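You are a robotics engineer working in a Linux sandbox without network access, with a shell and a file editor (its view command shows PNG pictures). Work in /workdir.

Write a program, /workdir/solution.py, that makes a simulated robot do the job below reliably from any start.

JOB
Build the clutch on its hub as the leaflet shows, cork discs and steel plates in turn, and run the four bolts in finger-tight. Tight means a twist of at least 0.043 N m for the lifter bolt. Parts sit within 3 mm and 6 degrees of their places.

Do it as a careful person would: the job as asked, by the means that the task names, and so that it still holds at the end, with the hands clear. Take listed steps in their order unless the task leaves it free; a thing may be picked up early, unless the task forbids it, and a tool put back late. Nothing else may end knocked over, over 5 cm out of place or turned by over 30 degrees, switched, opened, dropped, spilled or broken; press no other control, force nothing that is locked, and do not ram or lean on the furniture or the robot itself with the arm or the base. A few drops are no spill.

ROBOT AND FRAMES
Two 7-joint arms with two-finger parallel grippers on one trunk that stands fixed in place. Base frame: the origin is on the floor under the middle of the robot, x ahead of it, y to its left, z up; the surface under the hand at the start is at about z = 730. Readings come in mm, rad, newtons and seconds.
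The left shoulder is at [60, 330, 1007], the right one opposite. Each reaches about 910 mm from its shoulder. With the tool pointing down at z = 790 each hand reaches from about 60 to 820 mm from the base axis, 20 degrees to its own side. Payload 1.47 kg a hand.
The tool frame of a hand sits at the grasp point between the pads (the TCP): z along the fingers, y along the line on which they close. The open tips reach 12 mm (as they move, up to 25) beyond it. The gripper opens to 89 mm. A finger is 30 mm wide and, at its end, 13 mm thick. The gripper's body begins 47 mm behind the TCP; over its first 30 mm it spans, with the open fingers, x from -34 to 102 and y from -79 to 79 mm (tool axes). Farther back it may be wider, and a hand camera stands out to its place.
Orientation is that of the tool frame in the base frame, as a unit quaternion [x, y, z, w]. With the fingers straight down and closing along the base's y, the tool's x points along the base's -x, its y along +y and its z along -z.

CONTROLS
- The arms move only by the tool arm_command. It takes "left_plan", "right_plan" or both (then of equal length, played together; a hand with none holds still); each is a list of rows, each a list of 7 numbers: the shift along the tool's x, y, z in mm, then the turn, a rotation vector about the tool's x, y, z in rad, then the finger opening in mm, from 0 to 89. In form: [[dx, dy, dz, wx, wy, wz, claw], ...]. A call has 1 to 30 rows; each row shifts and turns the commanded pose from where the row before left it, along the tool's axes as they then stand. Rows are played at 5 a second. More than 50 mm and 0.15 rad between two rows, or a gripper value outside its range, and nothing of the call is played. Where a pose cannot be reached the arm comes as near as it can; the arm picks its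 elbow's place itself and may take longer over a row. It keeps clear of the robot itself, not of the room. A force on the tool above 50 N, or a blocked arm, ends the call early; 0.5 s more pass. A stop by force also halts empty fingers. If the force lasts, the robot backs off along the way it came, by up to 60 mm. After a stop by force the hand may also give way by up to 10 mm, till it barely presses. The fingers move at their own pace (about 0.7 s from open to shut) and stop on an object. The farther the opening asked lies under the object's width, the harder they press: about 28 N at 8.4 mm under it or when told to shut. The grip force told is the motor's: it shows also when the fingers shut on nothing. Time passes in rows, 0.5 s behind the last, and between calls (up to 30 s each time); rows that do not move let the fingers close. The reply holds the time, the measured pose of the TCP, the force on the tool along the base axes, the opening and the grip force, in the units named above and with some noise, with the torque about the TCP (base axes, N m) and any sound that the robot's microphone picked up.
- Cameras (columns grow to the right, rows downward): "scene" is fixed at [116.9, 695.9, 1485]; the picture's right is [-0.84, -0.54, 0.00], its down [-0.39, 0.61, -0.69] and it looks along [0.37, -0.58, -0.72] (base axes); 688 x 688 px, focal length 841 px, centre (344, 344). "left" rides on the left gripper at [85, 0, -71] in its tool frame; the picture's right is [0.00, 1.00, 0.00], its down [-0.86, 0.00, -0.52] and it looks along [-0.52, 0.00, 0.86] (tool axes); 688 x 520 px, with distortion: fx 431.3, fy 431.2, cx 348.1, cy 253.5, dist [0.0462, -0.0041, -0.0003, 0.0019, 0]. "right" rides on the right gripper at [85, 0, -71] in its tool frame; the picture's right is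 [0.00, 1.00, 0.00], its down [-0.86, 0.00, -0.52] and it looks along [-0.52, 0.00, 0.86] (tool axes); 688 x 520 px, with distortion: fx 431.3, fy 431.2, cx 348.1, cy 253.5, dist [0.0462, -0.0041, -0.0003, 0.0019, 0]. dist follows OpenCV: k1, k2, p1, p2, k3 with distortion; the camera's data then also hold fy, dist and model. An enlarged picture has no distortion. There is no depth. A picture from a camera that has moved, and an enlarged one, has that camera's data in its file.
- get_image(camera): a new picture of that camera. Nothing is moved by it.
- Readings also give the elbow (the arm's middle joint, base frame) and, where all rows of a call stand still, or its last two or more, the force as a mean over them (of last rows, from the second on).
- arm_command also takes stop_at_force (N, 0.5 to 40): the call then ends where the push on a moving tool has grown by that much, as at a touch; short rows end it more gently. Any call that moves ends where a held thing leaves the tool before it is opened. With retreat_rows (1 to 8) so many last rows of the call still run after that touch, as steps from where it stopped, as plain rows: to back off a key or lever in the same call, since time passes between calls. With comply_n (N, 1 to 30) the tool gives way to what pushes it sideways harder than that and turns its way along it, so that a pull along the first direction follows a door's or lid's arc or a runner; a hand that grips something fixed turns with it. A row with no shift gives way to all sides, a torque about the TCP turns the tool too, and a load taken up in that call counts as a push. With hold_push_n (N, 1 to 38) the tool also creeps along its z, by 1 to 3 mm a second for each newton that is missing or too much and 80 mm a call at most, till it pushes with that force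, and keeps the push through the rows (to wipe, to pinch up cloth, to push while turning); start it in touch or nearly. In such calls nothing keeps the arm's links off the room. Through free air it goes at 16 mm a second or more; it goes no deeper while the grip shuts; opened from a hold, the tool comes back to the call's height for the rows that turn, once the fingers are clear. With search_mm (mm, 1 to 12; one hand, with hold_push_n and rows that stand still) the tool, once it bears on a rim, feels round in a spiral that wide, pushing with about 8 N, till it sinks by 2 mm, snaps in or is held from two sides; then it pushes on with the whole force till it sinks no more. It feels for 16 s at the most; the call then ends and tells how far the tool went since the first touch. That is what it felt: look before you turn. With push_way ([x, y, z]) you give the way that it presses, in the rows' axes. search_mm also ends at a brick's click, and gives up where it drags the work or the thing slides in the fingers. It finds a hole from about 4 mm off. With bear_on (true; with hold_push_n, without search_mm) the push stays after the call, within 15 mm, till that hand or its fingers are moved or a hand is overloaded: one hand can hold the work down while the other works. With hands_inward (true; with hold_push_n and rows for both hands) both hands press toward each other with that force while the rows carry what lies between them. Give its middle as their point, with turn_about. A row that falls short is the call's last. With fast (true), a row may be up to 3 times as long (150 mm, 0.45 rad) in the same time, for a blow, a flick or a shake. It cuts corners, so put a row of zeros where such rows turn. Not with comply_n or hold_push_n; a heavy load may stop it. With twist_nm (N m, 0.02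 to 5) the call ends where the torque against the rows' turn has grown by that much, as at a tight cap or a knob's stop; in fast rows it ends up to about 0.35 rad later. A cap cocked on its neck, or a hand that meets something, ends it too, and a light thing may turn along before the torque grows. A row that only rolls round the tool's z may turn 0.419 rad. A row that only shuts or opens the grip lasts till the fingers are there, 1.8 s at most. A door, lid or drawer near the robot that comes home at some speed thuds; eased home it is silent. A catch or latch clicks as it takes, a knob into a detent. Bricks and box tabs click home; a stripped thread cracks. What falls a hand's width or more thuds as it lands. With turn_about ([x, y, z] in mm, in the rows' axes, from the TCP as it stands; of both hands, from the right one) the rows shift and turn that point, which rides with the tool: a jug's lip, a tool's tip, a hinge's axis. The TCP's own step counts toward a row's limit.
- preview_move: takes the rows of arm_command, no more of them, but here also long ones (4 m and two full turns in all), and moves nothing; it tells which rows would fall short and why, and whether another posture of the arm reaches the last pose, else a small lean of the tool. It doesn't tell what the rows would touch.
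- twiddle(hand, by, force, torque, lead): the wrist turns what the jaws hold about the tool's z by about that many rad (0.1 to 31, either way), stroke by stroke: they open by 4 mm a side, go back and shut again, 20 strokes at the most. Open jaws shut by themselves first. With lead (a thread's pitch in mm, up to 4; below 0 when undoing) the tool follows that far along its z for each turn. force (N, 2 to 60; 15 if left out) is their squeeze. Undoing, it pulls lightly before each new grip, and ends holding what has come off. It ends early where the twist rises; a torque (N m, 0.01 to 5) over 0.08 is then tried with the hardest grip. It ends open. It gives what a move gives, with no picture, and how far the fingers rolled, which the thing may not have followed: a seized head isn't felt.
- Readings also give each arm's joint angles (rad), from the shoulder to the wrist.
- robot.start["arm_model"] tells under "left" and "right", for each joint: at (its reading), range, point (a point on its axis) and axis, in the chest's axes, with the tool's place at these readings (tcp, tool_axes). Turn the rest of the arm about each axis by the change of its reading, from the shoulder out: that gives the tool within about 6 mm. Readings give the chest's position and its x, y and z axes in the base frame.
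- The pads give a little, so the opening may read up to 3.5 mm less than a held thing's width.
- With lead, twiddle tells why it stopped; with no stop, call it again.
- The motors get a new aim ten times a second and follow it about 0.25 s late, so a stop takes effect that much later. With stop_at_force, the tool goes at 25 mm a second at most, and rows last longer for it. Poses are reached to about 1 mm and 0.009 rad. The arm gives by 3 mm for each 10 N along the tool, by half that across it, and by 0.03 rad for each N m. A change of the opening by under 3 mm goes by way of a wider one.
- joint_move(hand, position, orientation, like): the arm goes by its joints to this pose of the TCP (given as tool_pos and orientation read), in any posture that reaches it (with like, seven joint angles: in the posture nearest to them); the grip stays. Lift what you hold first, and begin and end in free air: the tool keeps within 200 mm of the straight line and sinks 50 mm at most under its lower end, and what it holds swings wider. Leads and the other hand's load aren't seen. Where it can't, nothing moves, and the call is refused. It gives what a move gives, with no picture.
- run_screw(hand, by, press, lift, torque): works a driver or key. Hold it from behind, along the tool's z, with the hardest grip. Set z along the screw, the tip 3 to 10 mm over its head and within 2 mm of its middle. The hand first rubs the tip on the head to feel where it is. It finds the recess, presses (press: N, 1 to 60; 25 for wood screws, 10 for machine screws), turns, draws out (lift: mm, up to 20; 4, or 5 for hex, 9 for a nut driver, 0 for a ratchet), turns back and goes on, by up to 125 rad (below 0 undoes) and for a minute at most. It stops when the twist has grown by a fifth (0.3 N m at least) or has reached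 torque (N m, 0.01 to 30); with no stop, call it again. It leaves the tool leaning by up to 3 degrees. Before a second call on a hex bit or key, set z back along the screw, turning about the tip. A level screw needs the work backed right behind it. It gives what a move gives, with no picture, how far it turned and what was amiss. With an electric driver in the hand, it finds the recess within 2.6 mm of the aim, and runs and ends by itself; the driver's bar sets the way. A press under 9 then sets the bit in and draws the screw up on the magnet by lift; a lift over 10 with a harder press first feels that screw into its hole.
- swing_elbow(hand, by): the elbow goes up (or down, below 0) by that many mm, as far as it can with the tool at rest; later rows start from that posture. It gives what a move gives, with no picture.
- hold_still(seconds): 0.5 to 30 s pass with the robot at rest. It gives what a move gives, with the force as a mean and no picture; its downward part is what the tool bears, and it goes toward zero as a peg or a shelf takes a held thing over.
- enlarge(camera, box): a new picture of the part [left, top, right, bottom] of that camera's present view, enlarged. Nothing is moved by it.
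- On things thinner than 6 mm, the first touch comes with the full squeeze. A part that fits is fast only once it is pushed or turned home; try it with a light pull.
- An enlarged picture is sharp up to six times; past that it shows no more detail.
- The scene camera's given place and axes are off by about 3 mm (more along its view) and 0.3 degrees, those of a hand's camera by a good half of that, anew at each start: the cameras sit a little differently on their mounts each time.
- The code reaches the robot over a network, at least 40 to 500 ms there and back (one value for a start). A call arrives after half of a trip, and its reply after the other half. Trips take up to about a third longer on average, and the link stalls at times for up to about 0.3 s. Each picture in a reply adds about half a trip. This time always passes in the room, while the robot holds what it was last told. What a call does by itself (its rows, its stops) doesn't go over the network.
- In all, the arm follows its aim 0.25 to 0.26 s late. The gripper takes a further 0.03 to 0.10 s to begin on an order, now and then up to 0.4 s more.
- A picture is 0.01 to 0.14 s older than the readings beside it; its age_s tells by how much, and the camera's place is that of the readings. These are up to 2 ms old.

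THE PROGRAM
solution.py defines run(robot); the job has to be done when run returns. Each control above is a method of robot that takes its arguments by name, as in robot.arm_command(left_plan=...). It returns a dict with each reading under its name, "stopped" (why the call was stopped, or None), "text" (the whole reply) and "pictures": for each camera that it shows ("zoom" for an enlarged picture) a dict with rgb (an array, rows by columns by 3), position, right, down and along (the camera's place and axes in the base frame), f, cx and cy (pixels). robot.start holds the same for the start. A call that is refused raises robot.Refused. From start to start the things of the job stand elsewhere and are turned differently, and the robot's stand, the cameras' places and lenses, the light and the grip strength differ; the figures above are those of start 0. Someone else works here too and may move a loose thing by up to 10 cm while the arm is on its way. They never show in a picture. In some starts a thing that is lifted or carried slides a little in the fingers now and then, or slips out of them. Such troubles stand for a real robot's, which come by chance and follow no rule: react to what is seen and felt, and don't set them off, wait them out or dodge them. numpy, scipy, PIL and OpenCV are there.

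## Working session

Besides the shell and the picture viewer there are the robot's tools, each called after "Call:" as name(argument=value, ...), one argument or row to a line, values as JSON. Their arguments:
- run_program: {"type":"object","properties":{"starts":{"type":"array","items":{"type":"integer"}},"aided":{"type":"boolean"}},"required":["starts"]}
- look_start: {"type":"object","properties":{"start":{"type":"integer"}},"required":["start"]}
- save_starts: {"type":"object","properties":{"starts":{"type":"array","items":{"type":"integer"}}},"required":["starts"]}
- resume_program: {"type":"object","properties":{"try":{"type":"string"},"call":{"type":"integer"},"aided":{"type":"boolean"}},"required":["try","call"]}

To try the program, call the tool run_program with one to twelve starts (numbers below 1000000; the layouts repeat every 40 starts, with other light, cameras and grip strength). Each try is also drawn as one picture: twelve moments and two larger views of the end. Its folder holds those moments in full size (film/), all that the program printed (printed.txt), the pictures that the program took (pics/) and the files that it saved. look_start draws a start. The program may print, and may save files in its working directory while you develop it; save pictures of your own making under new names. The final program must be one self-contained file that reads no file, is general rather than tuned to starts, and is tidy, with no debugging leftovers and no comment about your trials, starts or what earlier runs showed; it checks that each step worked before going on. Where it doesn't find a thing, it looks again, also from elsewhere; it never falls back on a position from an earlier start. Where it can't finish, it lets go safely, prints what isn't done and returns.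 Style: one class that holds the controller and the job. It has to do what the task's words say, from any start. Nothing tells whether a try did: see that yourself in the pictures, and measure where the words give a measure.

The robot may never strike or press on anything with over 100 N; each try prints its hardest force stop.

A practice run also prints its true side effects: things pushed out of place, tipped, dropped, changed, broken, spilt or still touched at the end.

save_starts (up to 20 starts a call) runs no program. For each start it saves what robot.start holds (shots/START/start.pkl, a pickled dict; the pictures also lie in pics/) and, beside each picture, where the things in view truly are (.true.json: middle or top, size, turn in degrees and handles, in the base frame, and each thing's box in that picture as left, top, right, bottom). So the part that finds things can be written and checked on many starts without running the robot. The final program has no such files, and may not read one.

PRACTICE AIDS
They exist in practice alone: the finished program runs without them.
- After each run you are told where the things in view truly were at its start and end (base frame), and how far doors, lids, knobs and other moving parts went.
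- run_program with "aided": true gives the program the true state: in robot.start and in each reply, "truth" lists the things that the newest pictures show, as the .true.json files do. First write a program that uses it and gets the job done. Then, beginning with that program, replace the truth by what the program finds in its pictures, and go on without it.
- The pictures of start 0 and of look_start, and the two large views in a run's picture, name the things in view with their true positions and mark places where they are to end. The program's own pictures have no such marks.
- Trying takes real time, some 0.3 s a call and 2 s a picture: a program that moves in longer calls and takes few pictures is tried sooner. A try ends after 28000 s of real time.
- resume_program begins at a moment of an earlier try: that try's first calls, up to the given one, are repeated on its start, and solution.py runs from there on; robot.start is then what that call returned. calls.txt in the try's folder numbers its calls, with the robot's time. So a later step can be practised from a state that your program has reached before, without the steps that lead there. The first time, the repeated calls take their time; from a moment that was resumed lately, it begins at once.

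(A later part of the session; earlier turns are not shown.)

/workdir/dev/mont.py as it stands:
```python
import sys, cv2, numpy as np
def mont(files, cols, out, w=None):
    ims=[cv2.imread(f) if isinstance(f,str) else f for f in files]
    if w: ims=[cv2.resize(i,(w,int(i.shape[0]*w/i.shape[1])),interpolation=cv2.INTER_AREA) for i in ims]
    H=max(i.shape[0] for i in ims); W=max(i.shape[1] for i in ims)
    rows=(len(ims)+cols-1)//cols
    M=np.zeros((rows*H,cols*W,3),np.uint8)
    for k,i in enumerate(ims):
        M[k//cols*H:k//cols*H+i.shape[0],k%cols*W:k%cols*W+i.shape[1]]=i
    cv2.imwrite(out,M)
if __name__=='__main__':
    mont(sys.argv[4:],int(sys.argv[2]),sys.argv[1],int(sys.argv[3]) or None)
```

```bash
cd /workdir; cat src/o_find.py src/p_handle.py
```

```text
    # --------------------------------------------------------------- looking

    def covers_of(self, thing):
        return without([self.hub, *self.built, *self.loose], thing)

    def see_again(self, hand, thing, doubt):
        """Fits a thing anew where it is thought to be; tells whether it is there."""
        view = self.look(hand, skin(thing), 5 + 2 * np.sqrt(doubt[0, 0]))
        found = fit(view, thing.kind, thing.pose, doubt, self.covers_of(thing))
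        log('  again', desc(found), 'moved', change_between(thing.pose, found.pose)[:3])  #D
        if convincing(found):
            thing.pose, thing.doubt = found.pose, found.doubt + camera_doubt(view, found)
        return convincing(found)

    def find_hub(self):
        """Looks over the bench for the hub; tells whether it is found."""
        for x, y in ((470, -110), (470, 130), (470, -290), (640, -110), (640, 130), (340, 0)):
            hand = self.hands_for((x, y))[0]
            if self.view_from(hand, np.array([x, y, TABLE]), OVERVIEW):
                for point in hub_hints(plan_of(self.look(hand), BASE_TOP + 15))[:3]:
                    view = self.look(hand, point, 95)
                    foot = on_level(view, project(view, point), BASE_TOP + FLANGE_TOP) - FLANGE_TOP * UP
                    hub = max((fit(view, "hub", (foot, about_z(yaw)), spread(5, 1, 0.3, 5)) for yaw in (0, -15, 15)),
                              key=attrgetter("score"))
                    log('hub', desc(hub))  #D
                    if hub.score > LIKELY:
                        self.hub = hub
                        return True
        return False

    def see_hub(self, hand, view):
        """The hub and what is on it as this camera places them; while it is bare, the sighting is kept."""
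        hub = self.hub
        if in_sight(view, skin(hub)).mean() > 0.6:
            found = fit(self.look(hand, skin(hub)), "hub", hub.pose, spread(2.5, 2, 0.3, 0.6), self.built)
            log('  hub', desc(found))  #D
            hub = found if found.score > LIKELY else hub
        if hub is not self.hub and not self.built:
            self.sightings.append((*hub.pose[0][:2], heading(hub.pose[1][:, 0]), pixels_per_mm(view, hub.pose[0]) ** 2))
            x, y, yaw = np.average(np.array(self.sightings)[:, :3], 0, [row[3] for row in self.sightings])
            self.hub.pose = (np.array([x, y, BASE_TOP]), about_z(yaw))
        shift = compose(hub.pose, inverse(self.hub.pose))
        return [hub] + [Record(kind=part.kind, pose=compose(shift, part.pose)) for part in self.built]

    def map_bench(self, plan):
        """Adds to the map of the bench, and from it finds the edge by the wall and the foot of the leaflet."""
        ground = opened(plan.wood | plan.yellow | plan.green | plan.blue, 4).astype(np.uint8)
        outlines = cv2.findContours(ground, cv2.RETR_EXTERNAL, cv2.CHAIN_APPROX_SIMPLE)[0]
        cv2.drawContours(self.bench, [line for line in outlines if cv2.contourArea(line) > 2000], -1, 1, cv2.FILLED)
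        self.plain |= opened(plan.shown & (abs(plan.edges) < 0.3), 12)
        offset = GRID - self.hub.pose[0][:2]
        inside = ((offset > WORK_AREA[0]) & (offset < WORK_AREA[1])).all(-1)
        rows, columns = ((self.bench * inside).sum(axis) > 40 for axis in (1, 0))
        self.bench_edge = min([self.bench_edge, *GRID[0, columns, 1]])
        beyond = np.cumsum(opened(self.bench == 0, 16) & (offset[..., 0] > 265), 0) > 0
        self.area = cv2.erode(np.uint8(np.outer(rows, columns) & ~beyond), disc(8)) > 0
        feet = GRID[beyond.argmax(0), np.arange(GRID.shape[1])][beyond.any(0) & inside.any(0)][::7]
        self.leaflet = np.array([(x + 8 + 0.4 * z, y, TABLE + z, 12) for x, y in feet for z in range(0, 300, 15)
                                 if x < self.hub.pose[0][0] + WORK_AREA[1][0] - 40]).reshape(-1, 4)

    def note(self, hand, point, kinds, fixed):
        """Looks closely at a hint, and lists the part that is there if it is a new one."""
        view = self.look(hand, point, SHAPES[kinds[0]].radius + 18)
        on_base = (abs(to_local(self.hub.pose, point)[:2]) < BASE_SIZE).all()
        floor = BASE_TOP if on_base or kinds[0] not in SLIM else TABLE + 3
        found = recognise(view, point, kinds, floor, fixed + (self.loose if kinds == ROUND else []))
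        log('  hint', kinds[0], point[:2], 'proof %.2f' % found.proof, desc(found))  #D
        if not convincing(found, 0.17 if found.kind == "star" else 0.06):
            return
        wide = found.kind in ROUND
        taken = [middle(other) for other in self.loose + fixed[1:] if (other.kind in ROUND) == wide]
        taken += [] if wide else [to_world(fixed[0].pose, (*screw, 3)) for screw in SCREWS]
        apart = norm(project(view, np.reshape(taken, (-1, 3))) - project(view, middle(found)))
        if (apart > (3 if wide else 8) * pixels_per_mm(view, point)).all():
            found.doubt, found.failures = found.doubt + camera_doubt(view, found), 0
            self.loose.append(found)
            log('NEW', desc(found))  #D

    def take_stock(self, hand, centre, reach):
        """Brings the list of loose parts up to date, as far as the camera sees them round a point."""
        view = self.look(hand)
        fixed = self.see_hub(hand, view) if norm((self.hub.pose[0] - centre)[:2]) < reach + 70 else [self.hub, *self.built]
        from_above = view.pose[1][2, 2] < -0.75
        if from_above:
            self.map_bench(plan_of(view, TABLE))
        for thing in list(self.loose):
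            points = skin(thing)
            shown = (in_sight(view, points) & ~behind_things(points, view, fixed)).mean()
            if shown > 0.6 and norm((middle(thing) - centre)[:2]) < reach:
                if not self.see_again(hand, thing, thing.doubt + camera_doubt(view, thing)) and shown > 0.8:
                    self.loose = without(self.loose, thing)
                    log('GONE', desc(thing))  #D
        plan = plan_of(view, PART_LEVEL)
        if from_above:
            self.ground = np.where(plan.shown, ground_in(plan, fixed + self.loose), self.ground)
        allowed = self.area & (norm(GRID - centre[:2]) < reach) & (cv2.erode(np.uint8(plan.shown), disc(6)) > 0)
        unseen = allowed & (cv2.erode(np.uint8(plan.shown), disc(20)) > 0) & from_above
        for _ in range(12):
            hints = round_hints(plan, fixed + self.loose, unseen)
            if not hints:
                break
            unseen &= ~footprint(hints[0], 8)
            self.note(hand, hints[0], ROUND, fixed)
        if self.lacks("star"):
            for point in star_hints(plan, allowed & ~explained_by(plan, fixed + self.of_kind("gold"), 6))[:2]:
                self.note(hand, point, ("star",), fixed)
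        for kind in filter(self.lacks, SLIM):
            for point in patch_hints(plan, fixed + self.loose, allowed, kind)[:8]:
                self.note(hand, point, (kind,), fixed)

    def inspect(self, point, distance, slopes=(90, 75, 62), bearings=range(0, 360, 45)):
        """Takes stock round a point with whichever camera can get there."""
        for hand in self.hands_for(point):
            if self.view_from(hand, point, distance, slopes, bearings):
                log('inspect', hand, point, distance, slopes)  #D
                self.take_stock(hand, point, 0.6 * distance)
                return

    def stations(self):
        """Points that cover the work area, those on the right of the hub first."""
        offsets = [(-20, -110), (205, -110), (205, -345), (-20, -345), (-20, 125), (205, 125), (205, 360), (-20, 360)]
        return [np.r_[self.hub.pose[0][:2] + offset, TABLE] for offset in offsets]

    def peek_under(self, bearing):
        """Takes stock of what lies under the hub's flange on one side."""
        point = self.hub.pose[0] + 25 * spoke(float(bearing)) + 8 * UP
        self.inspect(point, 210, (33, 40), (bearing, bearing - 20, bearing + 20))

    def survey(self):
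        for point in self.stations():
            self.inspect(point, OVERVIEW)
        for bearing in (135, 225, 315, 45):
            self.peek_under(bearing)

    def of_kind(self, kind):
        return [thing for thing in self.loose if thing.kind == kind]

    def lacks(self, kind):
        """Whether fewer parts of a kind are known than are still to be fitted."""
        return len(self.of_kind(kind)) < sum(name == kind for name, _ in STEPS[len(self.built):])

    def search(self, kind, count):
        """Looks round, and again from elsewhere, till so many parts of a kind are known; tells whether they are."""
        looks = [partial(self.inspect, self.hub.pose[0], 300)]
        looks += [partial(self.peek_under, bearing) for bearing in range(0, 360, 60) if kind in SLIM]
        looks += [partial(self.inspect, point, distance, slopes)
                  for distance, slopes in ((OVERVIEW, (90, 75)), (320, (58, 70))) for point in self.stations()]
        while looks and len(self.of_kind(kind)) < count:
            looks.pop(0)()
        return len(self.of_kind(kind)) >= count

    # ------------------------------------------------------------ picking up

    def tries_at(self, pose):
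        """How often the fingers have been set to work at about this pose."""
        return sum(norm(pose[0] - position) < 15 and abs(np.diag(axes.T @ pose[1])).min() > 0.88 for position, axes in self.tried)

    def clash(self, pose, opening):
        """How far the finger tips at this pose would be in a rib, a board or the bench."""
        x, y = np.mgrid[-15:16:2, -9:10:2].reshape(2, -1)
        tips = to_world(pose, np.c_[x, y + np.sign(y) * opening / 2, np.full(len(x), tip_reach(opening))])
        return (self.ground[cells_of(tips)] - tips[:, 2]).max()

    def best_grip(self, thing):
        """The hand and the grip that suit a thing best, or None."""
        obstacles, over_hub = self.surroundings(thing), (self.hub.pose[0] + 100 * UP, hand_axes(180, 0))
        handicaps = {hand: 2 * rank + 2 * (self.posture(hand, over_hub) is None) + 3 * self.setbacks.count((hand, thing.kind))
                     for rank, hand in enumerate(self.hands_for(middle(thing)))}
        grips = [(grip, compose(thing.pose, grip.local)) for grip in grips_on(thing)]
        grips = [(grip.cost + 4 * self.tries_at(pose) + 3 * np.clip(self.clash(pose, grip.opening) + 0.3, 0, 3), grip, pose)
                 for grip, pose in grips]
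        least, best = np.inf, None
        for cost, grip, pose in sorted(grips, key=itemgetter(0)):
            if cost + min(handicaps.values()) >= least:
                break
            room = self.room(pose, obstacles, grip.opening, grip.width)
            cost += 0 if grip.floored else 1.2 * max(0, 4 - room)
            stops = [(pose[0] + HOVER * grip.way + z * UP, pose[1]) for z in (0, 25, 60, 100)]
            for hand, handicap in handicaps.items():
                strain = self.strain(hand, pose, obstacles) if room > -0.3 and cost + handicap < least else None
                if strain is not None and cost + handicap + strain < least and all(
                        self.room(stop, obstacles, grip.opening) > min(room, 2) - 0.5
                        and self.strain(hand, stop, obstacles) is not None for stop in stops):
                    least, best = cost + handicap + strain, (hand, grip)
                    note = ('grip', hand, thing.kind, 'cost %.1f room %.1f' % (least, room), 'at', to_world(thing.pose, grip.point), 'below %.1f width %.1f clash %.1f' % (grip.below, grip.width, self.clash(pose, grip.opening)), 'z', pose[1][:, 2])  #D
        if best: log(*note)  #D
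        return best

    def close_in(self, hand, thing, grip):
        """Brings the open fingers round a thing; tells whether they are where they should be."""
        for _ in range(3):
            before, goal = self.push(hand), compose(thing.pose, grip.local)
            free = self.slide(hand, (goal[0] + grip.floored * UP, goal[1]), 3, stop_at_force=8)
            if grip.floored or not free:
                self.press(hand, 3, -grip.way)
            bears = self.push(hand) - before > 1.7
            if not self.see_again(hand, thing, spread(1, 1, 1, 1)):
                return False
            miss = to_world(self.tool(hand), to_local(grip.local, grip.point)) - to_world(thing.pose, grip.point)
            depth, aside = grip.below - miss @ grip.way, abs(miss @ goal[1][:, 1])
            log('  close in', miss, 'depth %.1f of %.1f aside %.1f' % (depth, grip.below, aside), 'push %.1f' % (self.push(hand) - before))  #D
            if aside < 2.5 and depth > grip.least and (bears or grip.floored or depth < grip.below + 1.4):
                return True
            if bears and aside < 2.5:
                return False
            self.shift(hand, 4 * grip.way)
        return False

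    def push(self, hand):
        return self.state[hand + "_force"][2]

    def holds(self, hand):
        load = self.load[hand]
        return load is not None and self.opening(hand) > load.width - 2.2

    def has_lost(self, hand):
        return self.load[hand] is not None and not self.holds(hand)

    def see_load(self, hand, doubt, also=()):
        """Measures where the held thing sits in the hand; gives the picture, or None if it is not seen."""
        load = self.load[hand]
        guess = Record(kind=load.kind, pose=compose(self.tool(hand), load.held))
        view = self.look(hand, np.vstack([skin(guess), *also]), 3)
        found = fit(view, load.kind, guess.pose, doubt)
        log('  load sc %.2f' % found.score, 'slid', change_between(load.held, compose(inverse(view.tool), found.pose)) * [1, 1, 1, 57, 57, 57], 'opening', self.opening(hand), self.state[hand + '_finger_force'])  #D
        if found.score < 0.4:
            return None
        load.held = compose(inverse(view.tool), found.pose)
        return view

    def lift_off(self, hand):
        """Raises the held thing, first drawing it out from under the hub's flange."""
        points = to_local(self.hub.pose, self.load_points(hand, self.aim[hand]))
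        under = (norm(points[:, :2]) < FLANGE + 4) & (points[:, 2] < FLANGE_TOP)
        if under.any():
            self.shift(hand, UP * np.clip(FLANGE_TOP - 7 - points[under, 2].max(), 1, 12), 3)
            way = unit(points.mean(0) * [1, 1, 0]) @ self.hub.pose[1].T
            self.shift(hand, way * (FLANGE + 7 - norm(points[:, :2]).min()), 4, stop_at_force=10)
        self.shift(hand, 26 * UP, 5)

    def pick_up(self, hand, thing, grip):
        """One go at picking a thing up; tells whether it is in the hand."""
        self.make_way_for(hand)
        self.set_claw(hand, grip.opening)
        pose = compose(thing.pose, grip.local)
        self.tried.append(pose)
        if not self.travel(hand, (pose[0] + HOVER * grip.way, pose[1])):
            return False
        if self.see_again(hand, thing, thing.doubt + spread(1, 1, 1, 1)) and self.close_in(hand, thing, grip):
            held = compose(inverse(self.tool(hand)), thing.pose)
            if thing.kind == "spring" and held[1][2, 2] > 0:
                held = compose(held, (SHAPES["spring"].height * UP, about_y(180)))
            self.set_claw(hand, grip.claw, 2)
            log('  shut', self.opening(hand), self.state[hand + '_finger_force'], self.state[hand + '_force'])  #D
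            self.load[hand] = Record(kind=thing.kind, held=held, width=grip.width)
            if self.holds(hand) and self.opening(hand) < grip.width + 2:
                self.lift_off(hand)
                if self.holds(hand) and self.see_load(hand, spread(1.5, 1.5, 3, 3)):
                    self.load[hand].width = self.opening(hand)
                    self.loose = without(self.loose, thing)
                    return True
            self.let_go(hand, grip.opening)
        self.shift(hand, 20 * grip.way)
        return False

    def let_go(self, hand, opening):
        self.load[hand] = None
        self.set_claw(hand, opening, 2)

    # ---------------------------------------------------------------- fitting

    def tool_for(self, hand, place, height):
        """The tool's pose that holds the load over its place on the hub, at a height."""
        goal = compose(self.hub.pose, (np.r_[place[0][:2], height], place[1]))
        return compose(goal, inverse(self.load[hand].held))

    def turns_for(self, hand, place, mouth):
        """The ways to turn the load over its place, best first, each with the height it can go down to."""
        load, obstacles, choices = self.load[hand], self.obstacles(hand), []
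        heights = np.arange(mouth + 6, max(place[0][2], mouth - 12), -0.5)
        for angle in range(0, 360, SHAPES[load.kind].period if load.kind not in SLIM else 15):
            turned = (place[0], place[1] @ about_z(angle))
            strains = [self.strain(hand, self.tool_for(hand, turned, mouth + rise), obstacles, 0.4) for rise in (0, 50)]
            if None in strains:
                continue
            clear = bisect(heights, False, key=lambda z: self.room(self.tool_for(hand, turned, z), obstacles,
                                                                   load.width + RELEASE, load.width) < 0.8)
            if clear:
                depth = heights[clear - 1]
                choices.append((max(strains) + 0.25 * depth + max(0, depth - mouth + 6), turned, depth))
        log('turns', [(round(float(c[0]), 1), round(float(c[2]), 1)) for c in sorted(choices, key=itemgetter(0))[:4]])  #D
        return [choice[1:] for choice in sorted(choices, key=itemgetter(0))]

    def hub_in(self, view, part):
        """The hub's pose as this view shows it, from whatever lies nearest to the part's place."""
        if part.kind in RINGS:
            return fit(view, "hub", self.hub.pose, spread(1.2, 0.8, 0.3, 0.3), [part, *self.built])
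        if part.kind in ("gold", "spring"):
            return fit(view, "posts", self.hub.pose, spread(1.2, 0.5, 0.05, 0.3))
        mark = next(thing for thing in self.built if thing.kind == ("gold" if part.kind == "star" else "star"))
        covers = [thing for thing in (part, *self.built) if thing.kind == part.kind]
        found = fit(view, mark.kind, mark.pose, spread(1.2, 0.5, 0.5, 0.5), covers)
        return Record(pose=(self.hub.pose[0] + found.pose[0] - mark.pose[0], self.hub.pose[1]), score=found.score)

    def line_up(self, hand, place, height, tolerance, tries=6):
        """Brings the load over its place until the picture shows it within the tolerance."""
        load, goal = self.load[hand], (np.r_[place[0][:2], height], place[1])
        posts = to_world(self.hub.pose, [(*post, POST_TOP) for post in POSTS])
        offsets = [np.zeros(3)]
        for attempt in range(tries):
            pose = self.tool_for(hand, place, height)
            self.slide(hand, (pose[0] + np.mean(offsets[-3:], 0), pose[1]), 3, stop_at_force=6)
            view = self.holds(hand) and self.see_load(hand, spread(0.7, 0.7, 1.5, 1.5), [posts - 7, posts + 7])
            if not view:
                return False
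            part = Record(kind=load.kind, pose=compose(view.tool, load.held))
            hub = self.hub_in(view, part)
            miss = change_between(compose(hub.pose, goal), part.pose)
            log('  miss', miss * [1, 1, 1, 57, 57, 57], 'hub', to_world(hub.pose, goal[0]) - to_world(self.hub.pose, goal[0]), 'sc %.2f' % hub.score, 'F', self.state[hand + '_force'])  #D
            if norm(miss[:2]) < tolerance * (1 + 0.15 * attempt) and norm(miss[3:]) < 0.04:
                return True
            asked = to_world(self.aim[hand], load.held[0]) - to_world(self.hub.pose, goal[0])
            offsets.append((asked - miss[:3]) * [1, 1, 0])
        return norm(miss[:2]) < 2.5 * tolerance

    def sink(self, hand, way_down, enough):
        """Lowers the load onto the posts; tells whether it went down far enough."""
        start = self.tool(hand)[0][2]
        if not self.shift(hand, -way_down * UP, 1.2, stop_at_force=3.5) and start - self.tool(hand)[0][2] < enough:
            self.press(hand, 5, rows=2, search_mm=2.5)
        log('  sank %.1f of %.1f' % (start - self.tool(hand)[0][2], way_down), self.state[hand + '_force'])  #D
        return start - self.tool(hand)[0][2] >= enough

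    def put_on(self, hand, place):
        """Takes the load to where it can be let go, unless it slips out; gives its place as it is turned, or None."""
        kind = self.load[hand].kind
        mouth = DRUM_TOP if kind in RINGS else POST_TOP
        over = {"cork": 0.7, "steel": 0.7, "bolt": 5}.get(kind, 2)
        for turned, depth in self.turns_for(hand, place, mouth)[:4]:
            height = max(depth, mouth + over)
            if self.travel(hand, self.tool_for(hand, turned, height + 14)) or self.has_lost(hand):
                break
        else:
            return None
        for _ in range(3):
            lined_up = self.holds(hand) and self.line_up(hand, turned, height, 0.9 if kind in RINGS else 0.7)
            if lined_up and (kind in RINGS or self.sink(hand, height - depth, height - max(depth + 1, mouth - 2.5))):
                return turned
            if self.has_lost(hand):
                return turned
            self.shift(hand, 6 * UP, 3)
        return None

    # ------------------------------------------------------------------ bolts

    def height_of(self, thing):
        return to_local(self.hub.pose, thing.pose[0])[2]

    def see_bolt(self, hand, bolt):
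        """Measures a bolt in its post; gives the way from the finger tips to their place on its head, or None."""
        view = self.look(hand, to_world(self.hub.pose, [(*post, POST_TOP + 6) for post in POSTS]), 12)
        hub = self.hub_in(view, bolt)
        seat = to_local(self.hub.pose, bolt.pose[0])
        found = fit(view, "bolt", (to_world(hub.pose, seat), bolt.pose[1]), spread(0.5, 2, 3, 3), any_twist=True)
        seat[2] = to_local(hub.pose, found.pose[0])[2]
        log('  bolt', desc(found), to_local(hub.pose, found.pose[0]), 'hub sc %.2f' % hub.score)  #D
        if min(found.score, hub.score) < 0.4:
            return None
        bolt.pose, bolt.seen = (to_world(self.hub.pose, seat), found.pose[1]), True
        return to_world(hub.pose, seat + 16.3 * UP) - to_world(view.tool, tip_reach(10) * UP)

    def strokes(self, hand, offset, rolls):
        """Moves by an offset and turns a bolt by strokes of so many rows; tells whether they met a twist."""
        start = (self.aim[hand][0] + offset, self.aim[hand][1])
        rows = [(0, 4), *[(ROLL, 4)] * rolls, (0, 4), (0, 15), *[(-ROLL, 15)] * rolls, (0, 15)]
        rows = [[0, 0, 0, 0, 0, np.radians(roll), claw] for roll, claw in rows] * (29 // len(rows))
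        if self.play(hand, [[*offset @ start[1], 0, 0, 0, 15]] + rows, twist_nm=FINGER_TIGHT):
            return False
        met = "torque" in self.state["stopped"]
        self.set_claw(hand, 15)
        self.slide(hand, start)
        return met

    def run_in(self, hand, bolt):
        """Turns a bolt with the fingers until it is down on its post and tight; tells whether it is.

        Beside other bolts the fingers only have room while they close along a side of the square of posts.
        """
        crowded = any(other.kind == "bolt" and 10 < norm(other.pose[0] - bolt.pose[0]) < 36 for other in self.built)
        self.set_claw(hand, 15)
        obstacles, over, choices = self.obstacles(hand), bolt.pose[0] + (tip_reach(10) + 26) * UP, []
        for rolls, side in product((2,) if crowded else (5, 2), range(0, 360, 90)):
            sweep = [(over, self.hub.pose[1] @ hand_axes(side + ROLL * (1 - k), 0)) for k in range(rolls + 1)]
            strains = [self.strain(hand, pose, obstacles) for pose in sweep]
            if (self.hub.pose[0] - over) @ sweep[0][1][:, 0] > 0 and None not in strains:
                choices.append((max(strains) - rolls, rolls, sweep[0]))
        rolls = next((rolls for _, rolls, pose in sorted(choices, key=itemgetter(0)) if self.travel(hand, pose)), 0)
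        if not rolls:
            return False
        met = tight = False
        for _ in range(36):
            before = heading(bolt.pose[1][:, 0])
            miss = self.see_bolt(hand, bolt)
            if miss is None:
                break
            log('HEIGHT %.1f' % self.height_of(bolt), 'hex %.1f' % wrap(heading(bolt.pose[1][:, 0]), 60), miss, self.state['t'])  #D
            tight = (met and abs(wrap(heading(bolt.pose[1][:, 0]) - before, 60)) < 4
                     and self.height_of(bolt) < BOLT_SEAT + 1.8)
            if tight:
                break
            if norm(miss) > 2.6:
                self.shift(hand, miss * 0.85, 2, stop_at_force=6)
            met = norm(miss) <= 2.6 and self.strokes(hand, 0.4 * miss - rolls * 0.12 * UP, rolls)
        self.shift(hand, 25 * UP)
        return tight
```

```bash
cd /workdir; cat src/q_job.py; cat dev/build.py dev/fake.py dev/why.py dev/ed.py dev/lg.sh; ls dev
```

```text
    # --------------------------------------------------------- clearing a way

    def free_spots(self, radius, near):
        """Places on the bench with room for a part, flat ones close to a point first."""
        taken = footprint(np.vstack([skin(thing) for thing in [self.hub, *self.loose]]), 6) | ~self.area
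        room, flat = (CELL * cv2.distanceTransform(np.uint8(mask), cv2.DIST_L2, 3)[::8, ::8] for mask in (~taken, self.plain))
        cost = norm(GRID[::8, ::8] - near[:2]) / 100 + 3 * (flat < radius) + np.maximum(0, radius + 50 - room) / 10
        fits = room > radius + 15
        return GRID[::8, ::8][fits][np.argsort(cost[fits])]

    def park(self, hand):
        """Sets the load down on a free spot of the bench, or failing that where it is."""
        load, obstacles = self.load[hand], self.obstacles(hand)
        start = compose(self.tool(hand), load.held)
        level = swing(start[1][:, 2], UP) @ start[1]
        spots = self.free_spots(SHAPES[load.kind].radius, (start[0] + self.hub.pose[0]) / 2)
        poses = (compose((np.r_[spot, RIB_TOP + 8], about_z(yaw) @ level), inverse(load.held))
                 for spot, yaw in product(spots[:120:3], (0, 45, -45, 90, -90)))
        poses = (pose for pose in poses if self.room(moved(pose, np.r_[-12 * UP, 0, 0, 0]), obstacles, load.width + 9) > 6
                 and self.strain(hand, pose, obstacles) is not None)
        any(self.travel(hand, pose) for pose in islice(poses, 5))
        self.shift(hand, (TABLE - 1 - self.lowest(hand, self.aim[hand])) * UP, 2, stop_at_force=3)
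        if self.holds(hand):
            self.loose.append(Record(kind=load.kind, pose=compose(self.tool(hand), load.held), failures=0,
                                     doubt=spread(2, 3, 5, 3)))
            log('PARKED', desc(self.loose[-1]))  #D
        self.let_go(hand, load.width + 9)
        self.shift(hand, 30 * UP, 6)

    def shove_choices(self, thing):
        """The shoves that an arm can give a thing, each with its hand and its cost."""
        obstacles = self.surroundings(thing)
        near = obstacles[norm(obstacles[:, :3] - middle(thing)) < 260]
        shoves = sorted(shoves_for(thing, near, self.hub), key=lambda shove: shove.cost + 3 * self.tries_at(shove.start))
        for shove in shoves:
            position, axes = shove.start
            stops = [(position + offset, axes) for offset in
                     (*np.outer(np.linspace(0, shove.length, 8), shove.way), *np.outer((-20, -DRAW_BACK), axes[:, 2]))]
            if all(self.room(stop, near, shove.opening, floor=BASE_TOP + 2) > 0.7 for stop in stops):
                for hand in HANDS:
                    strains = [self.strain(hand, stop, obstacles) for stop in (stops[0], stops[7], self.lifted(hand, stops[-1]))]
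                    if None not in strains:
                        yield shove.cost + 3 * self.tries_at(shove.start) + 0.5 * max(strains), hand, shove

    def shove(self, thing):
        """Pushes a thing with the side of a finger to where it can be gripped; tells whether it got at it."""
        for _, hand, shove in sorted(islice(self.shove_choices(thing), 12), key=itemgetter(0))[:5]:
            position, axes = shove.start
            log('SHOVE', hand, desc(thing), 'rel', middle(thing) - self.hub.pose[0], 'way', shove.way, shove.length, 'z', axes[:, 2], 'cost %.1f' % shove.cost)  #D
            self.tried.append(shove.start)
            self.make_way_for(hand)
            self.set_claw(hand, shove.opening)
            if not self.travel(hand, (position - DRAW_BACK * axes[:, 2], axes)):
                continue
            if norm(position - self.hub.pose[0]) < 130:
                position = position + self.see_hub(hand, self.look(hand))[0].pose[0] - self.hub.pose[0]
            if not self.slide(hand, (position, axes), 3, stop_at_force=4):
                self.shift(hand, -1.5 * axes[:, 2], 2)
            if norm(self.aim[hand][0] - position) < 7:
                self.shift(hand, shove.length * shove.way, 3, stop_at_force=12)
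                log('  shoved', self.aim[hand][0] - position)  #D
                thing.pose = (thing.pose[0] + shove.way * ((self.aim[hand][0] - position) @ shove.way - 5), thing.pose[1])
                self.shift(hand, -3 * shove.way, 3)
            self.shift(hand, -DRAW_BACK * axes[:, 2], 6, stop_at_force=12)
            thing.failures = 0
            self.look_at(thing)
            return True
        log('NO SHOVE', desc(thing))  #D
        return False

    def clear_under_flange(self, kind):
        """Finds all four parts of a kind and brings out those that cannot be gripped under the flange."""
        for _ in range(8):
            self.search(kind, len(POSTS))
            stuck = [thing for thing in self.of_kind(kind) if self.off_axis(thing) < FLANGE + 14 and not self.best_grip(thing)]
            if not stuck:
                break
            if self.look_at(stuck[0]):
                self.shove(stuck[0])

    # --------------------------------------------------------------- fetching

    def off_axis(self, thing):
        return norm((middle(thing) - self.hub.pose[0])[:2])

    def look_at(self, thing):
        """Takes stock close to a thing; tells whether it is still there."""
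        place = middle(thing)
        if thing.kind in SLIM and self.off_axis(thing) < FLANGE + 6 and self.height_of(thing) < FLANGE_TOP:
            self.peek_under(heading(place - self.hub.pose[0]))
        else:
            self.inspect(place, CLOSE_VIEW)
        if any(other is thing for other in self.loose):
            return True
        if not any(norm(middle(other) - place) < 40 for other in self.of_kind(thing.kind)):
            self.inspect(place, OVERVIEW)
        return False

    def is_on_hub(self, thing):
        return self.height_of(thing) > FLANGE_TOP - 2

    def effort(self, thing):
        """How hard a part is to take; one that is left on the hub comes before all others."""
        return (8 * any(lies_on(other, thing) for other in self.loose) - 3 * any(lies_on(thing, other) for other in self.loose)
                - 1000 * self.is_on_hub(thing) + thing.failures + self.off_axis(thing) / 200)

    def top_of_pile(self, thing):
        for _ in range(4):
            thing = next((other for other in self.loose if lies_on(other, thing)), thing)
        return thing

    def fetch(self, kind):
        """Picks up a part of a kind, first clearing what is in its way; gives the hand that holds it, or None."""
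        for _ in range(14):
            if not self.search(kind, 1):
                break
            wanted = min(self.of_kind(kind), key=self.effort)
            if not self.look_at(wanted):
                continue
            thing = self.top_of_pile(wanted)
            choice = self.best_grip(thing)
            thing.failures += 1
            if (choice is None or thing.failures > 3 and thing.kind not in ROUND) and self.shove(thing):
                continue
            if choice is None and thing is not wanted:
                thing, choice = wanted, self.best_grip(wanted)
            if choice is None:
                wanted.failures += 5
            elif self.pick_up(choice[0], thing, choice[1]):
                if thing.kind == kind:
                    return choice[0]
                self.park(choice[0])
        return None

    # --------------------------------------------------------------- building

    def see_on_hub(self, hand, kind, place):
        """The part that has been let go over a place, with its pose taken against the hub, or None."""
        if not self.view_from(hand, self.hub.pose[0] + DRUM_TOP * UP, 220, (62, 72, 52)):
            return None
        points = skin(self.hub)
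        view = self.look(hand, points[points[:, 2] > BASE_TOP + 15], 10)
        seat = Record(kind=kind, pose=compose(self.hub.pose, place))
        hub = fit(view, "hub", self.hub.pose, spread(1.5, 1.5, 0.3, 0.3), [seat, *self.built])
        rises = np.arange(0, (DRUM_TOP if kind in RINGS else POST_TOP) + 4 - place[0][2], 6)
        found = max((fit(view, kind, compose(hub.pose, (place[0] + rise * UP, place[1])), spread(1, 3, 4, 2),
                         [hub], kind == "spring") for rise in rises), key=attrgetter("score"))
        log('RESULT', desc(found), to_local(hub.pose, found.pose[0]), 'for', place[0], 'hub %.2f' % hub.score)  #D
        found.pose, found.failures = compose(self.hub.pose, compose(inverse(hub.pose), found.pose)), 0
        return found if found.score > LIKELY else None

    def misfit(self, part, place):
        """How far a part is from its place: sideways and upward in mm, tilt and twist in degrees."""
        offset, axes = compose(inverse(compose(self.hub.pose, place)), part.pose)
        twist = 0 if part.kind in SLIM else wrap(heading(axes[:, 0]), SHAPES[part.kind].period)
        return np.array([norm(offset[:2]), offset[2], degrees_between(axes[:, 2], UP), twist])

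    def settle(self, hand, part, twist):
        """Presses lightly on both sides of a disc or plate on the drum and turns it back by its twist.

        One finger meets its high side first and draws it outward, off the rim of the drum.
        """
        self.set_claw(hand, 85)
        high = heading(-part.pose[1][:, 2])
        obstacles, over = self.obstacles(hand), self.hub.pose[0] + (DRUM_TOP + 14 + tip_reach(85)) * UP
        poses = [(over, hand_axes(high + side + aside, 0)) for aside, side in product((0, 25, -25), (90, -90))]
        if any(self.travel(hand, pose) for pose in poses if self.strain(hand, pose, obstacles) is not None):
            self.shift(hand, (self.height_of(part) - DRUM_TOP - 14) * UP, 2, stop_at_force=3)
            x, y, _ = 0.5 * spoke(high) @ self.aim[hand][1]
            rolls = [np.radians(twist) / 4] * 4 if abs(twist) > 2.5 else [0.04, -0.04, -0.04, 0.04]
            rows = [(x, y, 0)] * 3 + [(0, 0, roll) for roll in rolls] + [(-x, -y, 0)] * 3
            self.play(hand, [[dx, dy, 0, 0, 0, roll, 85] for dx, dy, roll in rows], hold_push_n=3)
            self.shift(hand, (over[2] - self.aim[hand][0][2]) * UP, 5)

    def seat(self, hand, kind, place):
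        """Checks the part that has been let go and helps it down; tells whether it is in its place."""
        for attempt in range(7):
            part = self.see_on_hub(hand, kind, place) or self.see_on_hub(hand, kind, place)
            if part is None:
                return False
            miss = self.misfit(part, place)
            if (abs(miss) < (2.4, 2.2, 4.5, 4.5)).all():
                self.built.append(part)
                return True
            log('MISFIT', miss)  #D
            if miss[1] < -2.2 and kind in RINGS:
                return False
            if kind not in RINGS or miss[0] > 4 or attempt == 6:
                break
            self.settle(hand, part, miss[3])
        part.doubt = spread(1.5, 1.5, 2, 2)
        self.loose.append(part)
        return False

    def tighten(self, hand, place):
        """Runs in the bolt that has been let go in its post; tells whether it is there."""
        bolt = Record(kind="bolt", pose=compose(self.hub.pose, place), seen=False, tight=False)
        self.built.append(bolt)
        for worker in (hand, hand, *without(HANDS, hand)):
            self.make_way_for(worker)
            bolt.tight = self.run_in(worker, bolt)
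            if bolt.tight:
                break
        if not bolt.seen:
            self.built.pop()
        return bolt.seen

    def add_part(self, kind, place):
        """Fetches a part and fits it; tells whether it is in its place."""
        for _ in range(8):
            hand = self.fetch(kind)
            if hand is None:
                return False
            turned = self.put_on(hand, place)
            if turned is None and self.holds(hand):
                self.setbacks.append((hand, kind))
                self.park(hand)
                continue
            spot = to_world(self.tool(hand), self.load[hand].held[0])
            if self.has_lost(hand): log('LOST', kind, spot, 'rel', spot - self.hub.pose[0])  #D
            self.let_go(hand, self.load[hand].width + RELEASE)
            self.shift(hand, 25 * UP, 8)
            over_hub = turned is not None and norm((spot - self.hub.pose[0])[:2]) < FLANGE
            if over_hub and (self.tighten(hand, turned) if kind == "bolt" else self.seat(hand, kind, turned)):
                return True
            self.inspect(np.r_[spot[:2], TABLE], 330)
        return False

    def build(self):
        """Builds the clutch; gives what is not done, or None."""
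        for hand in HANDS:
            self.swing_to(hand, self.ready_pose(hand), self.posture(hand, self.ready_pose(hand)))
            self.set_claw(hand, WIDE_OPEN)
            self.calibrate(hand)
        if not self.find_hub():
            return "the hub was not found, so nothing is built"
        self.survey()
        for t in sorted(self.loose, key=attrgetter('kind')): log('LOOSE', middle(t), desc(t))  #D
        return self.follow_leaflet()

    def follow_leaflet(self):
        for number, (kind, position) in list(enumerate(STEPS))[len(self.built):]:
            log('STEP', number, kind, self.state['t'], 'cpu %.0f wall %.0f' % (_time.process_time(), wall()), _WAIT)  #D
            if kind == "star":
                self.clear_under_flange("bolt")
            if not self.add_part(kind, (np.array(position, float), np.eye(3))):
                return "these parts are not fitted: " + ", ".join(NAMES[name] for name, _ in STEPS[number:])
        slack = sum(part.kind == "bolt" and not part.tight for part in self.built)
        return f"{slack} of the bolts did not come tight" if slack else None

    def work(self):
        """Does the job, then empties the hands and takes them clear."""
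        try:
            undone = self.build()
        except self.robot.Refused as refusal:
            undone = f"the work was broken off with {len(self.built)} of {len(STEPS)} parts fitted ({refusal})"
        for hand in HANDS:
            if self.load[hand]:
                self.park(hand)
            self.rest(hand)
        print(f"Not done: {undone}." if undone else "The clutch is built and its four bolts are finger-tight.")


def run(robot):
    Clutch(robot).work()
import glob,sys,re
src=''.join(open(f).read() for f in sorted(glob.glob('/workdir/src/*.py')))
if sys.argv[1:]==['final']:
    src=''.join(l for l in src.splitlines(True) if not l.rstrip().endswith('#D'))
else:
    src+=open('/workdir/dev/hooks.py').read()
    for a in sys.argv[1:]:
        if ':' in a: src=src.replace('RESUME = None','RESUME = (%r, %s)'%tuple(a.split(':')))
        else: src+='\n\n'+open(f'/workdir/dev/{a}.py').read()
open('/workdir/solution.py','w').write(src); compile(src,'solution.py','exec'); print(len(src.splitlines()),'lines')
from lib import *
def fake(start=0):
    S=pickle.load(open(f'/workdir/shots/{start}/start.pkl','rb')); S['arm_model']=pickle.load(open('/workdir/runs/007_start0/arm.pkl','rb')); c=Clutch(Record(start=S,Refused=ValueError))
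    def swing_to(hand,pose,angles):
        c.aim[hand]=pose; c.state[hand+'_joint angles']=angles; c.state[hand+'_tool_pos']=pose[0]; c.state[hand+'_orientation']=Rotation.from_matrix(pose[1]).as_quat(); return True
    def set_claw(hand,o,rows=1): c.state[hand+'_opening']=o; c.claw[hand]=o
    c.swing_to=swing_to; c.set_claw=set_claw; c.calibrate=lambda h:0
    return c
def restore(run,call=None):
    c=fake(); d0=None
    with open(glob.glob(f'/workdir/runs/{run}*/states.pk')[0] if not os.path.exists(f'/workdir/runs/{run}') else f'/workdir/runs/{run}/states.pk','rb') as f:
        while 1:
            try: n,d=pickle.load(f)
            except EOFError: break
            if call is None or n<=call: d0=d
    c.__dict__.update(pickle.loads(__import__('zlib').decompress(d0) if d0[0]==0x78 else d0))
    for h in HANDS:
        q=c.__dict__.get('_q',{}).get(h); q=c.posture(h,c.aim[h]) if q is None else q
        c.swing_to(h,c.aim[h],q); c.state[h+'_opening']=c.load[h].width if c.load[h] else c.claw[h]
    return c
from fake import *
import re
def why(c,hand,pose):
    obstacles=c.obstacles(hand)
    high, over, rest = c.lifted(hand, c.aim[hand]), c.lifted(hand, pose), c.rest_pose(hand)
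    P=dict(now=c.joints(hand),**{k:c.posture(hand,v) for k,v in dict(high=high,over=over,rest=rest,pose=pose).items()})
    for k,q in P.items(): print('   ',k,None if q is None else np.degrees(q).round())
    for a,b in (('now','high'),('high','over'),('high','rest'),('rest','over'),('over','pose')):
        if P[a] is None or P[b] is None: continue
        R=[];A=[];H=[]
        for s in np.linspace(0,1,9):
            q=P[a]+s*(P[b]-P[a]); p=arm_chain(c.arms[hand],q)[2]
            R.append(c.room(p,obstacles,c.opening(hand))); A.append(c.arm_room(hand,q,obstacles)+12); H.append(c.lowest(hand,p))
        print('   ',a,b,c.swing_is_clear(hand,P[a],P[b],obstacles),np.round(R),np.round(A),np.round(H))
if __name__=='__main__':
  for run,n in (('055_start22',128),('055_start22',172),('055_start9',125),('055_start9',163),('055_start0',616),('056_start22',0),('056_start1',0)):
    L=[l for l in open(f'/workdir/runs/{run}/log.txt') if 'NO TRAVEL' in l and (n==0 or l.startswith('[%d/'%n))][0]
    n=int(L[1:].split('/')[0]); print(run,L.strip())
    hand=L.split()[3]; p,z,x=[np.array(v.split(),float) for v in re.findall(r'\[([^\]/]*)\]',L)]
    z=unit(z); x=unit(x-z*(x@z)); c=restore(run,n)
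    why(c,hand,(p,np.c_[x,np.cross(z,x),z]))
def sub(p,a,b,n=1):
    p=p if '/' in p else [f for f in __import__('glob').glob('/workdir/src/*.py') if f.split('/')[-1].startswith(p)][0]
    s=open(p).read(); assert a in s,(p,a); assert n==0 or s.count(a)==1,('many',a); open(p,'w').write(s.replace(a,b))
def cut(p,a,b,new):
    p=p if '/' in p else [f for f in __import__('glob').glob('/workdir/src/*.py') if f.split('/')[-1].startswith(p)][0]
    s=open(p).read(); i=s.index(a); j=s.index(b,i) if b else len(s); open(p,'w').write(s[:i]+new+s[j:])
#!/bin/bash
# usage: lg.sh run fromstep [tostep]
awk -v a="STEP $2 " -v b="STEP ${3:-99} " 'index($0,a){p=1} index($0,b){p=0} p' /workdir/runs/$1/log.txt | grep -v "peaks\| travel \|  again\| hub hub\|  hint" | cut -c1-${W:-170}
__pycache__
bh.py
bh2.py
build.py
e1.py
e2.py
e3.py
e4.py
e5.py
e6.py
e7.py
e8.py
ed.py
fake.py
hooks.py
hubs.pkl
lg.sh
lib.py
m_hub.py
m_noise.py
m_parts.py
meas.py
mon.log
mon.sh
mont.py
noise.pkl
prof1.py
q.py
q2.py
reg.py
rib.py
rib2.py
rib3.py
show.py
star1.py
star2.py
surv.py
t1.py
t2.py
t3.py
t4.py
t5.py
t6.py
t7.py
t8.py
t9.py
tests.py
truth.py
why.py
x1.py
x2.py
x3.py
x4.py
x5.py
x6.py
x7.py
xlib.py
```

```bash
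cd /workdir; cat dev/hooks.py dev/lib.py dev/truth.py dev/x7.py dev/x5.py; ls runs | tail -40; ls shots | wc -l; df -h . | tail -1
```

```text
# ---- development hooks (not part of the final program)
import zlib as _zlib, pickle as _pk, os as _os, time as _time
np.set_printoptions(precision=2, suppress=True, linewidth=200, legacy='1.25')
_LOG = open('log.txt', 'a', buffering=1) if _os.path.basename(_os.getcwd()) not in ('dev', 'workdir') else None
_N = [0, 0]
RESUME = None
LIMIT, WALL, _OVER, _WAIT, _T0 = 3600, 6600, [], {}, _os.times()[4]
def wall(): return _os.times()[4] - _T0
def log(*a):
    print('[%d/%d]' % tuple(_N), *a, file=_LOG)
def desc(t): return '%s %s tilt %.1f yaw %.1f sc %.2f' % (t.kind, t.pose[0], degrees_between(t.pose[1][:, 2], UP), heading(t.pose[1][:, 0]), getattr(t, 'score', 0))
def _hook():
    call, picture, init = Clutch.call, Clutch.picture, Clutch.__init__
    last = [None]
    def call2(self, control, **k):
        self._q = {h: self.joints(h) for h in HANDS}
        if last[0] not in (None, 'enlarge'):
            with open('states.pk', 'ab') as f: _pk.dump((_N[0], _zlib.compress(_pk.dumps({a: b for a, b in self.__dict__.items() if a not in ('robot', 'state', 'views')}), 1)), f)
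        if (self.state['t'] > LIMIT or wall() > WALL) and not _OVER:
            _OVER.append(1); log('TIME LIMIT'); raise self.robot.Refused('time limit of the trial')
        t0 = wall(); r = call(self, control, **k); _N[0] += 1; last[0] = control; _WAIT[control] = round(_WAIT.get(control, 0) + wall() - t0, 1)
        if r.get('stopped'): log(control, 'STOP', r['stopped'].split(';')[0].split('(the readings')[0][:110].replace('the force on the tool changed by as much as was asked', 'touch'))
        for key in r:
            if 'sound' in key or 'heard' in key: log('SOUND', r[key])
        if control == 'joint_move':
            q = np.array(r[k['hand'] + '_joint angles'])
            if abs(q - k['like']).max() > 0.3: log('JOINTS DIFFER', np.degrees(q).round(), 'asked', np.degrees(k['like']).round(), r[k['hand'] + '_tool_pos'], r[k['hand'] + '_elbow'])
        if control == 'twiddle' or 'search_mm' in k: log(' | '.join(l for l in r['text'].split('\n') if not l.startswith(('left', 'right', 'chest', 't:')))[:420])
        return r
    def picture2(self, hand, box=(0, 0, *FRAME)):
        v = picture(self, hand, box); _N[1] += 1
        d = dict(png=cv2.imencode('.jpg', v.rgb[..., ::-1], [1, 97, cv2.IMWRITE_JPEG_SAMPLING_FACTOR, cv2.IMWRITE_JPEG_SAMPLING_FACTOR_444])[1], pose=v.pose, tool=v.tool, focal=v.focal, centre=v.centre, hand=hand, opening=self.opening(hand), n=tuple(_N), aim=self.aim[hand], measured=self.measured(hand), q=self.state[hand + '_joint angles'], truth=self.state.get('truth'))
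        with open('views.pk', 'ab') as f: _pk.dump(d, f)
        return v
    def init2(self, robot):
        if 'arm_model' not in robot.start: robot.start['arm_model'] = _pk.load(open('/workdir/runs/007_start0/arm.pkl', 'rb'))
        extra = 'chest position' not in robot.start
        if extra: robot.start.update(robot.hold_still(seconds=.5))
        init(self, robot)
        if RESUME:
            _N[0] = RESUME[1] + extra; path = '/workdir/runs/%s/states.pk' % RESUME[0]
            if _os.path.exists(path):
                with open(path, 'rb') as f:
                    while True:
                        try: n, d = _pk.load(f)
                        except EOFError: break
                        if n <= RESUME[1]: keep = d
                    self.__dict__.update(_pk.loads(_zlib.decompress(keep) if keep[0] == 0x78 else keep))
                for h in HANDS:
                    if norm(self.aim[h][0] - self.measured(h)[0]) > 3: self.aim[h] = self.measured(h)
    Clutch.call, Clutch.picture, Clutch.__init__ = call2, picture2, init2
_hook()
import glob,pickle,sys,os,time,json
sys.path.insert(0,'/workdir/dev')
from mont import mont
_src=''.join(open(_f).read() for _f in sorted(glob.glob('/workdir/src/*.py'))); open('/tmp/all_src.py','w').write(_src); exec(compile(_src,'/tmp/all_src.py','exec'),globals())
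np.set_printoptions(precision=2,suppress=True,linewidth=200)
def oldviews(run,tag):
    L=pickle.load(open(f'/workdir/runs/{run}/log.pkl','rb'))
    return [make_view(l['pics']['zoom']) for l in L if l['name']=='enlarge' and l['tag']==tag]
def draw(view,things,im=None,sc=1,col=(0,255,0),covers=()):
    im=cv2.resize(view.rgb[...,::-1].copy(),None,fx=sc,fy=sc,interpolation=cv2.INTER_CUBIC) if im is None else im
    for t in things:
        P,T=outline(view,t.kind,t.pose,covers)
        for u in (project(view,P)+.5)*sc-.5: cv2.circle(im,(int(u[0]*16),int(u[1]*16)),14,col,-1,cv2.LINE_AA,4)
    return im
def desc(t): return '%s %s tilt %.1f yaw %.1f sc %.2f'%(t.kind,t.pose[0],degrees_between(t.pose[1][:,2],UP),heading(t.pose[1][:,0]),getattr(t,'score',0))
def pklviews(run,tag=None):
    out=[]
    for c in pickle.load(open(f'/workdir/runs/{run}/views.pkl','rb')):
        if tag is None or c['tag']==tag:
            c['rgb']=cv2.imdecode(c['png'],1)[...,::-1]; v=make_view(c); v.raw=c; out.append(v)
    return out
def runviews(run,idx=None):
    out={}; f=open(glob.glob(f'/workdir/runs/{run}*/views.pk')[0] if not os.path.exists(f'/workdir/runs/{run}') else f'/workdir/runs/{run}/views.pk','rb')
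    while 1:
        try: d=pickle.load(f)
        except EOFError: break
        if idx is not None and d['n'][1] not in idx: continue
        rgb=np.ascontiguousarray(cv2.imdecode(d.pop('png'),1)[...,::-1]); v=Record(rgb=rgb,blurred={},free=np.ones(rgb.shape[:2],np.uint8),**d)
        for block in hand_boxes(min(v.opening,89))[:6]:
            c=project(v,to_world(v.tool,box_corners(block+[[-.5],[.5]]))); cv2.fillConvexPoly(v.free,cv2.convexHull(np.rint(c).astype(np.int32)),0)
        out[d['n'][1]]=v
    return out
def show(run,idx,cols=4,w=480,out='/workdir/view/a.png'):
    V=runviews(run,idx); ims=[]
    for i,v in V.items():
        im=v.rgb[...,::-1].copy(); cv2.putText(im,'%d (%d)'%(i,v.n[0]),(8,30),0,1,(0,255,255),2); ims.append(im)
    mont(ims,cols,out,w)
def log(*a): print(*a)
def wall(): return 0
import json
def truth(s):
    T={}
    for c in ['scene','left','right']:
        for t in json.load(open(f'/workdir/shots/{s}/pics/000_{c}.true.json'))['things']:
            T[(t['name'],tuple(t['centre']))]=t
    return list(T.values())
del STEPS[3:]
def run(robot):
    c=Clutch(robot)
    for h in HANDS: c.rest(h); c.calibrate(h)
    assert c.find_hub()
    c.survey()
    log('hub',desc(c.hub),'edge',c.bench_edge,'cpu',_time.process_time())
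    for t in sorted(c.loose,key=attrgetter('kind')): log('LOOSE',t.kind,middle(t),desc(t))
    print({k:len(c.of_kind(k)) for k in LIES})
    c.call('hold_still',seconds=.5);c.call('hold_still',seconds=.5)
055_start0
055_start22
055_start9
056_start0
056_start1
056_start22
056_start9
057_start12
057_start13
057_start2
057_start22
057_start3
057_start6
057_start8
057_start9
058_start44
058_start45
058_start47
058_start50
058_start51
058_start54
058_start56
058_start57
058_start58
058_start59
058_start62
058_start64
059_start0
060_start41
060_start42
060_start43
060_start46
060_start48
060_start49
060_start52
060_start53
060_start55
060_start60
060_start61
060_start63
40
/dev/vda        252G  6.5G   75G   8% /
```

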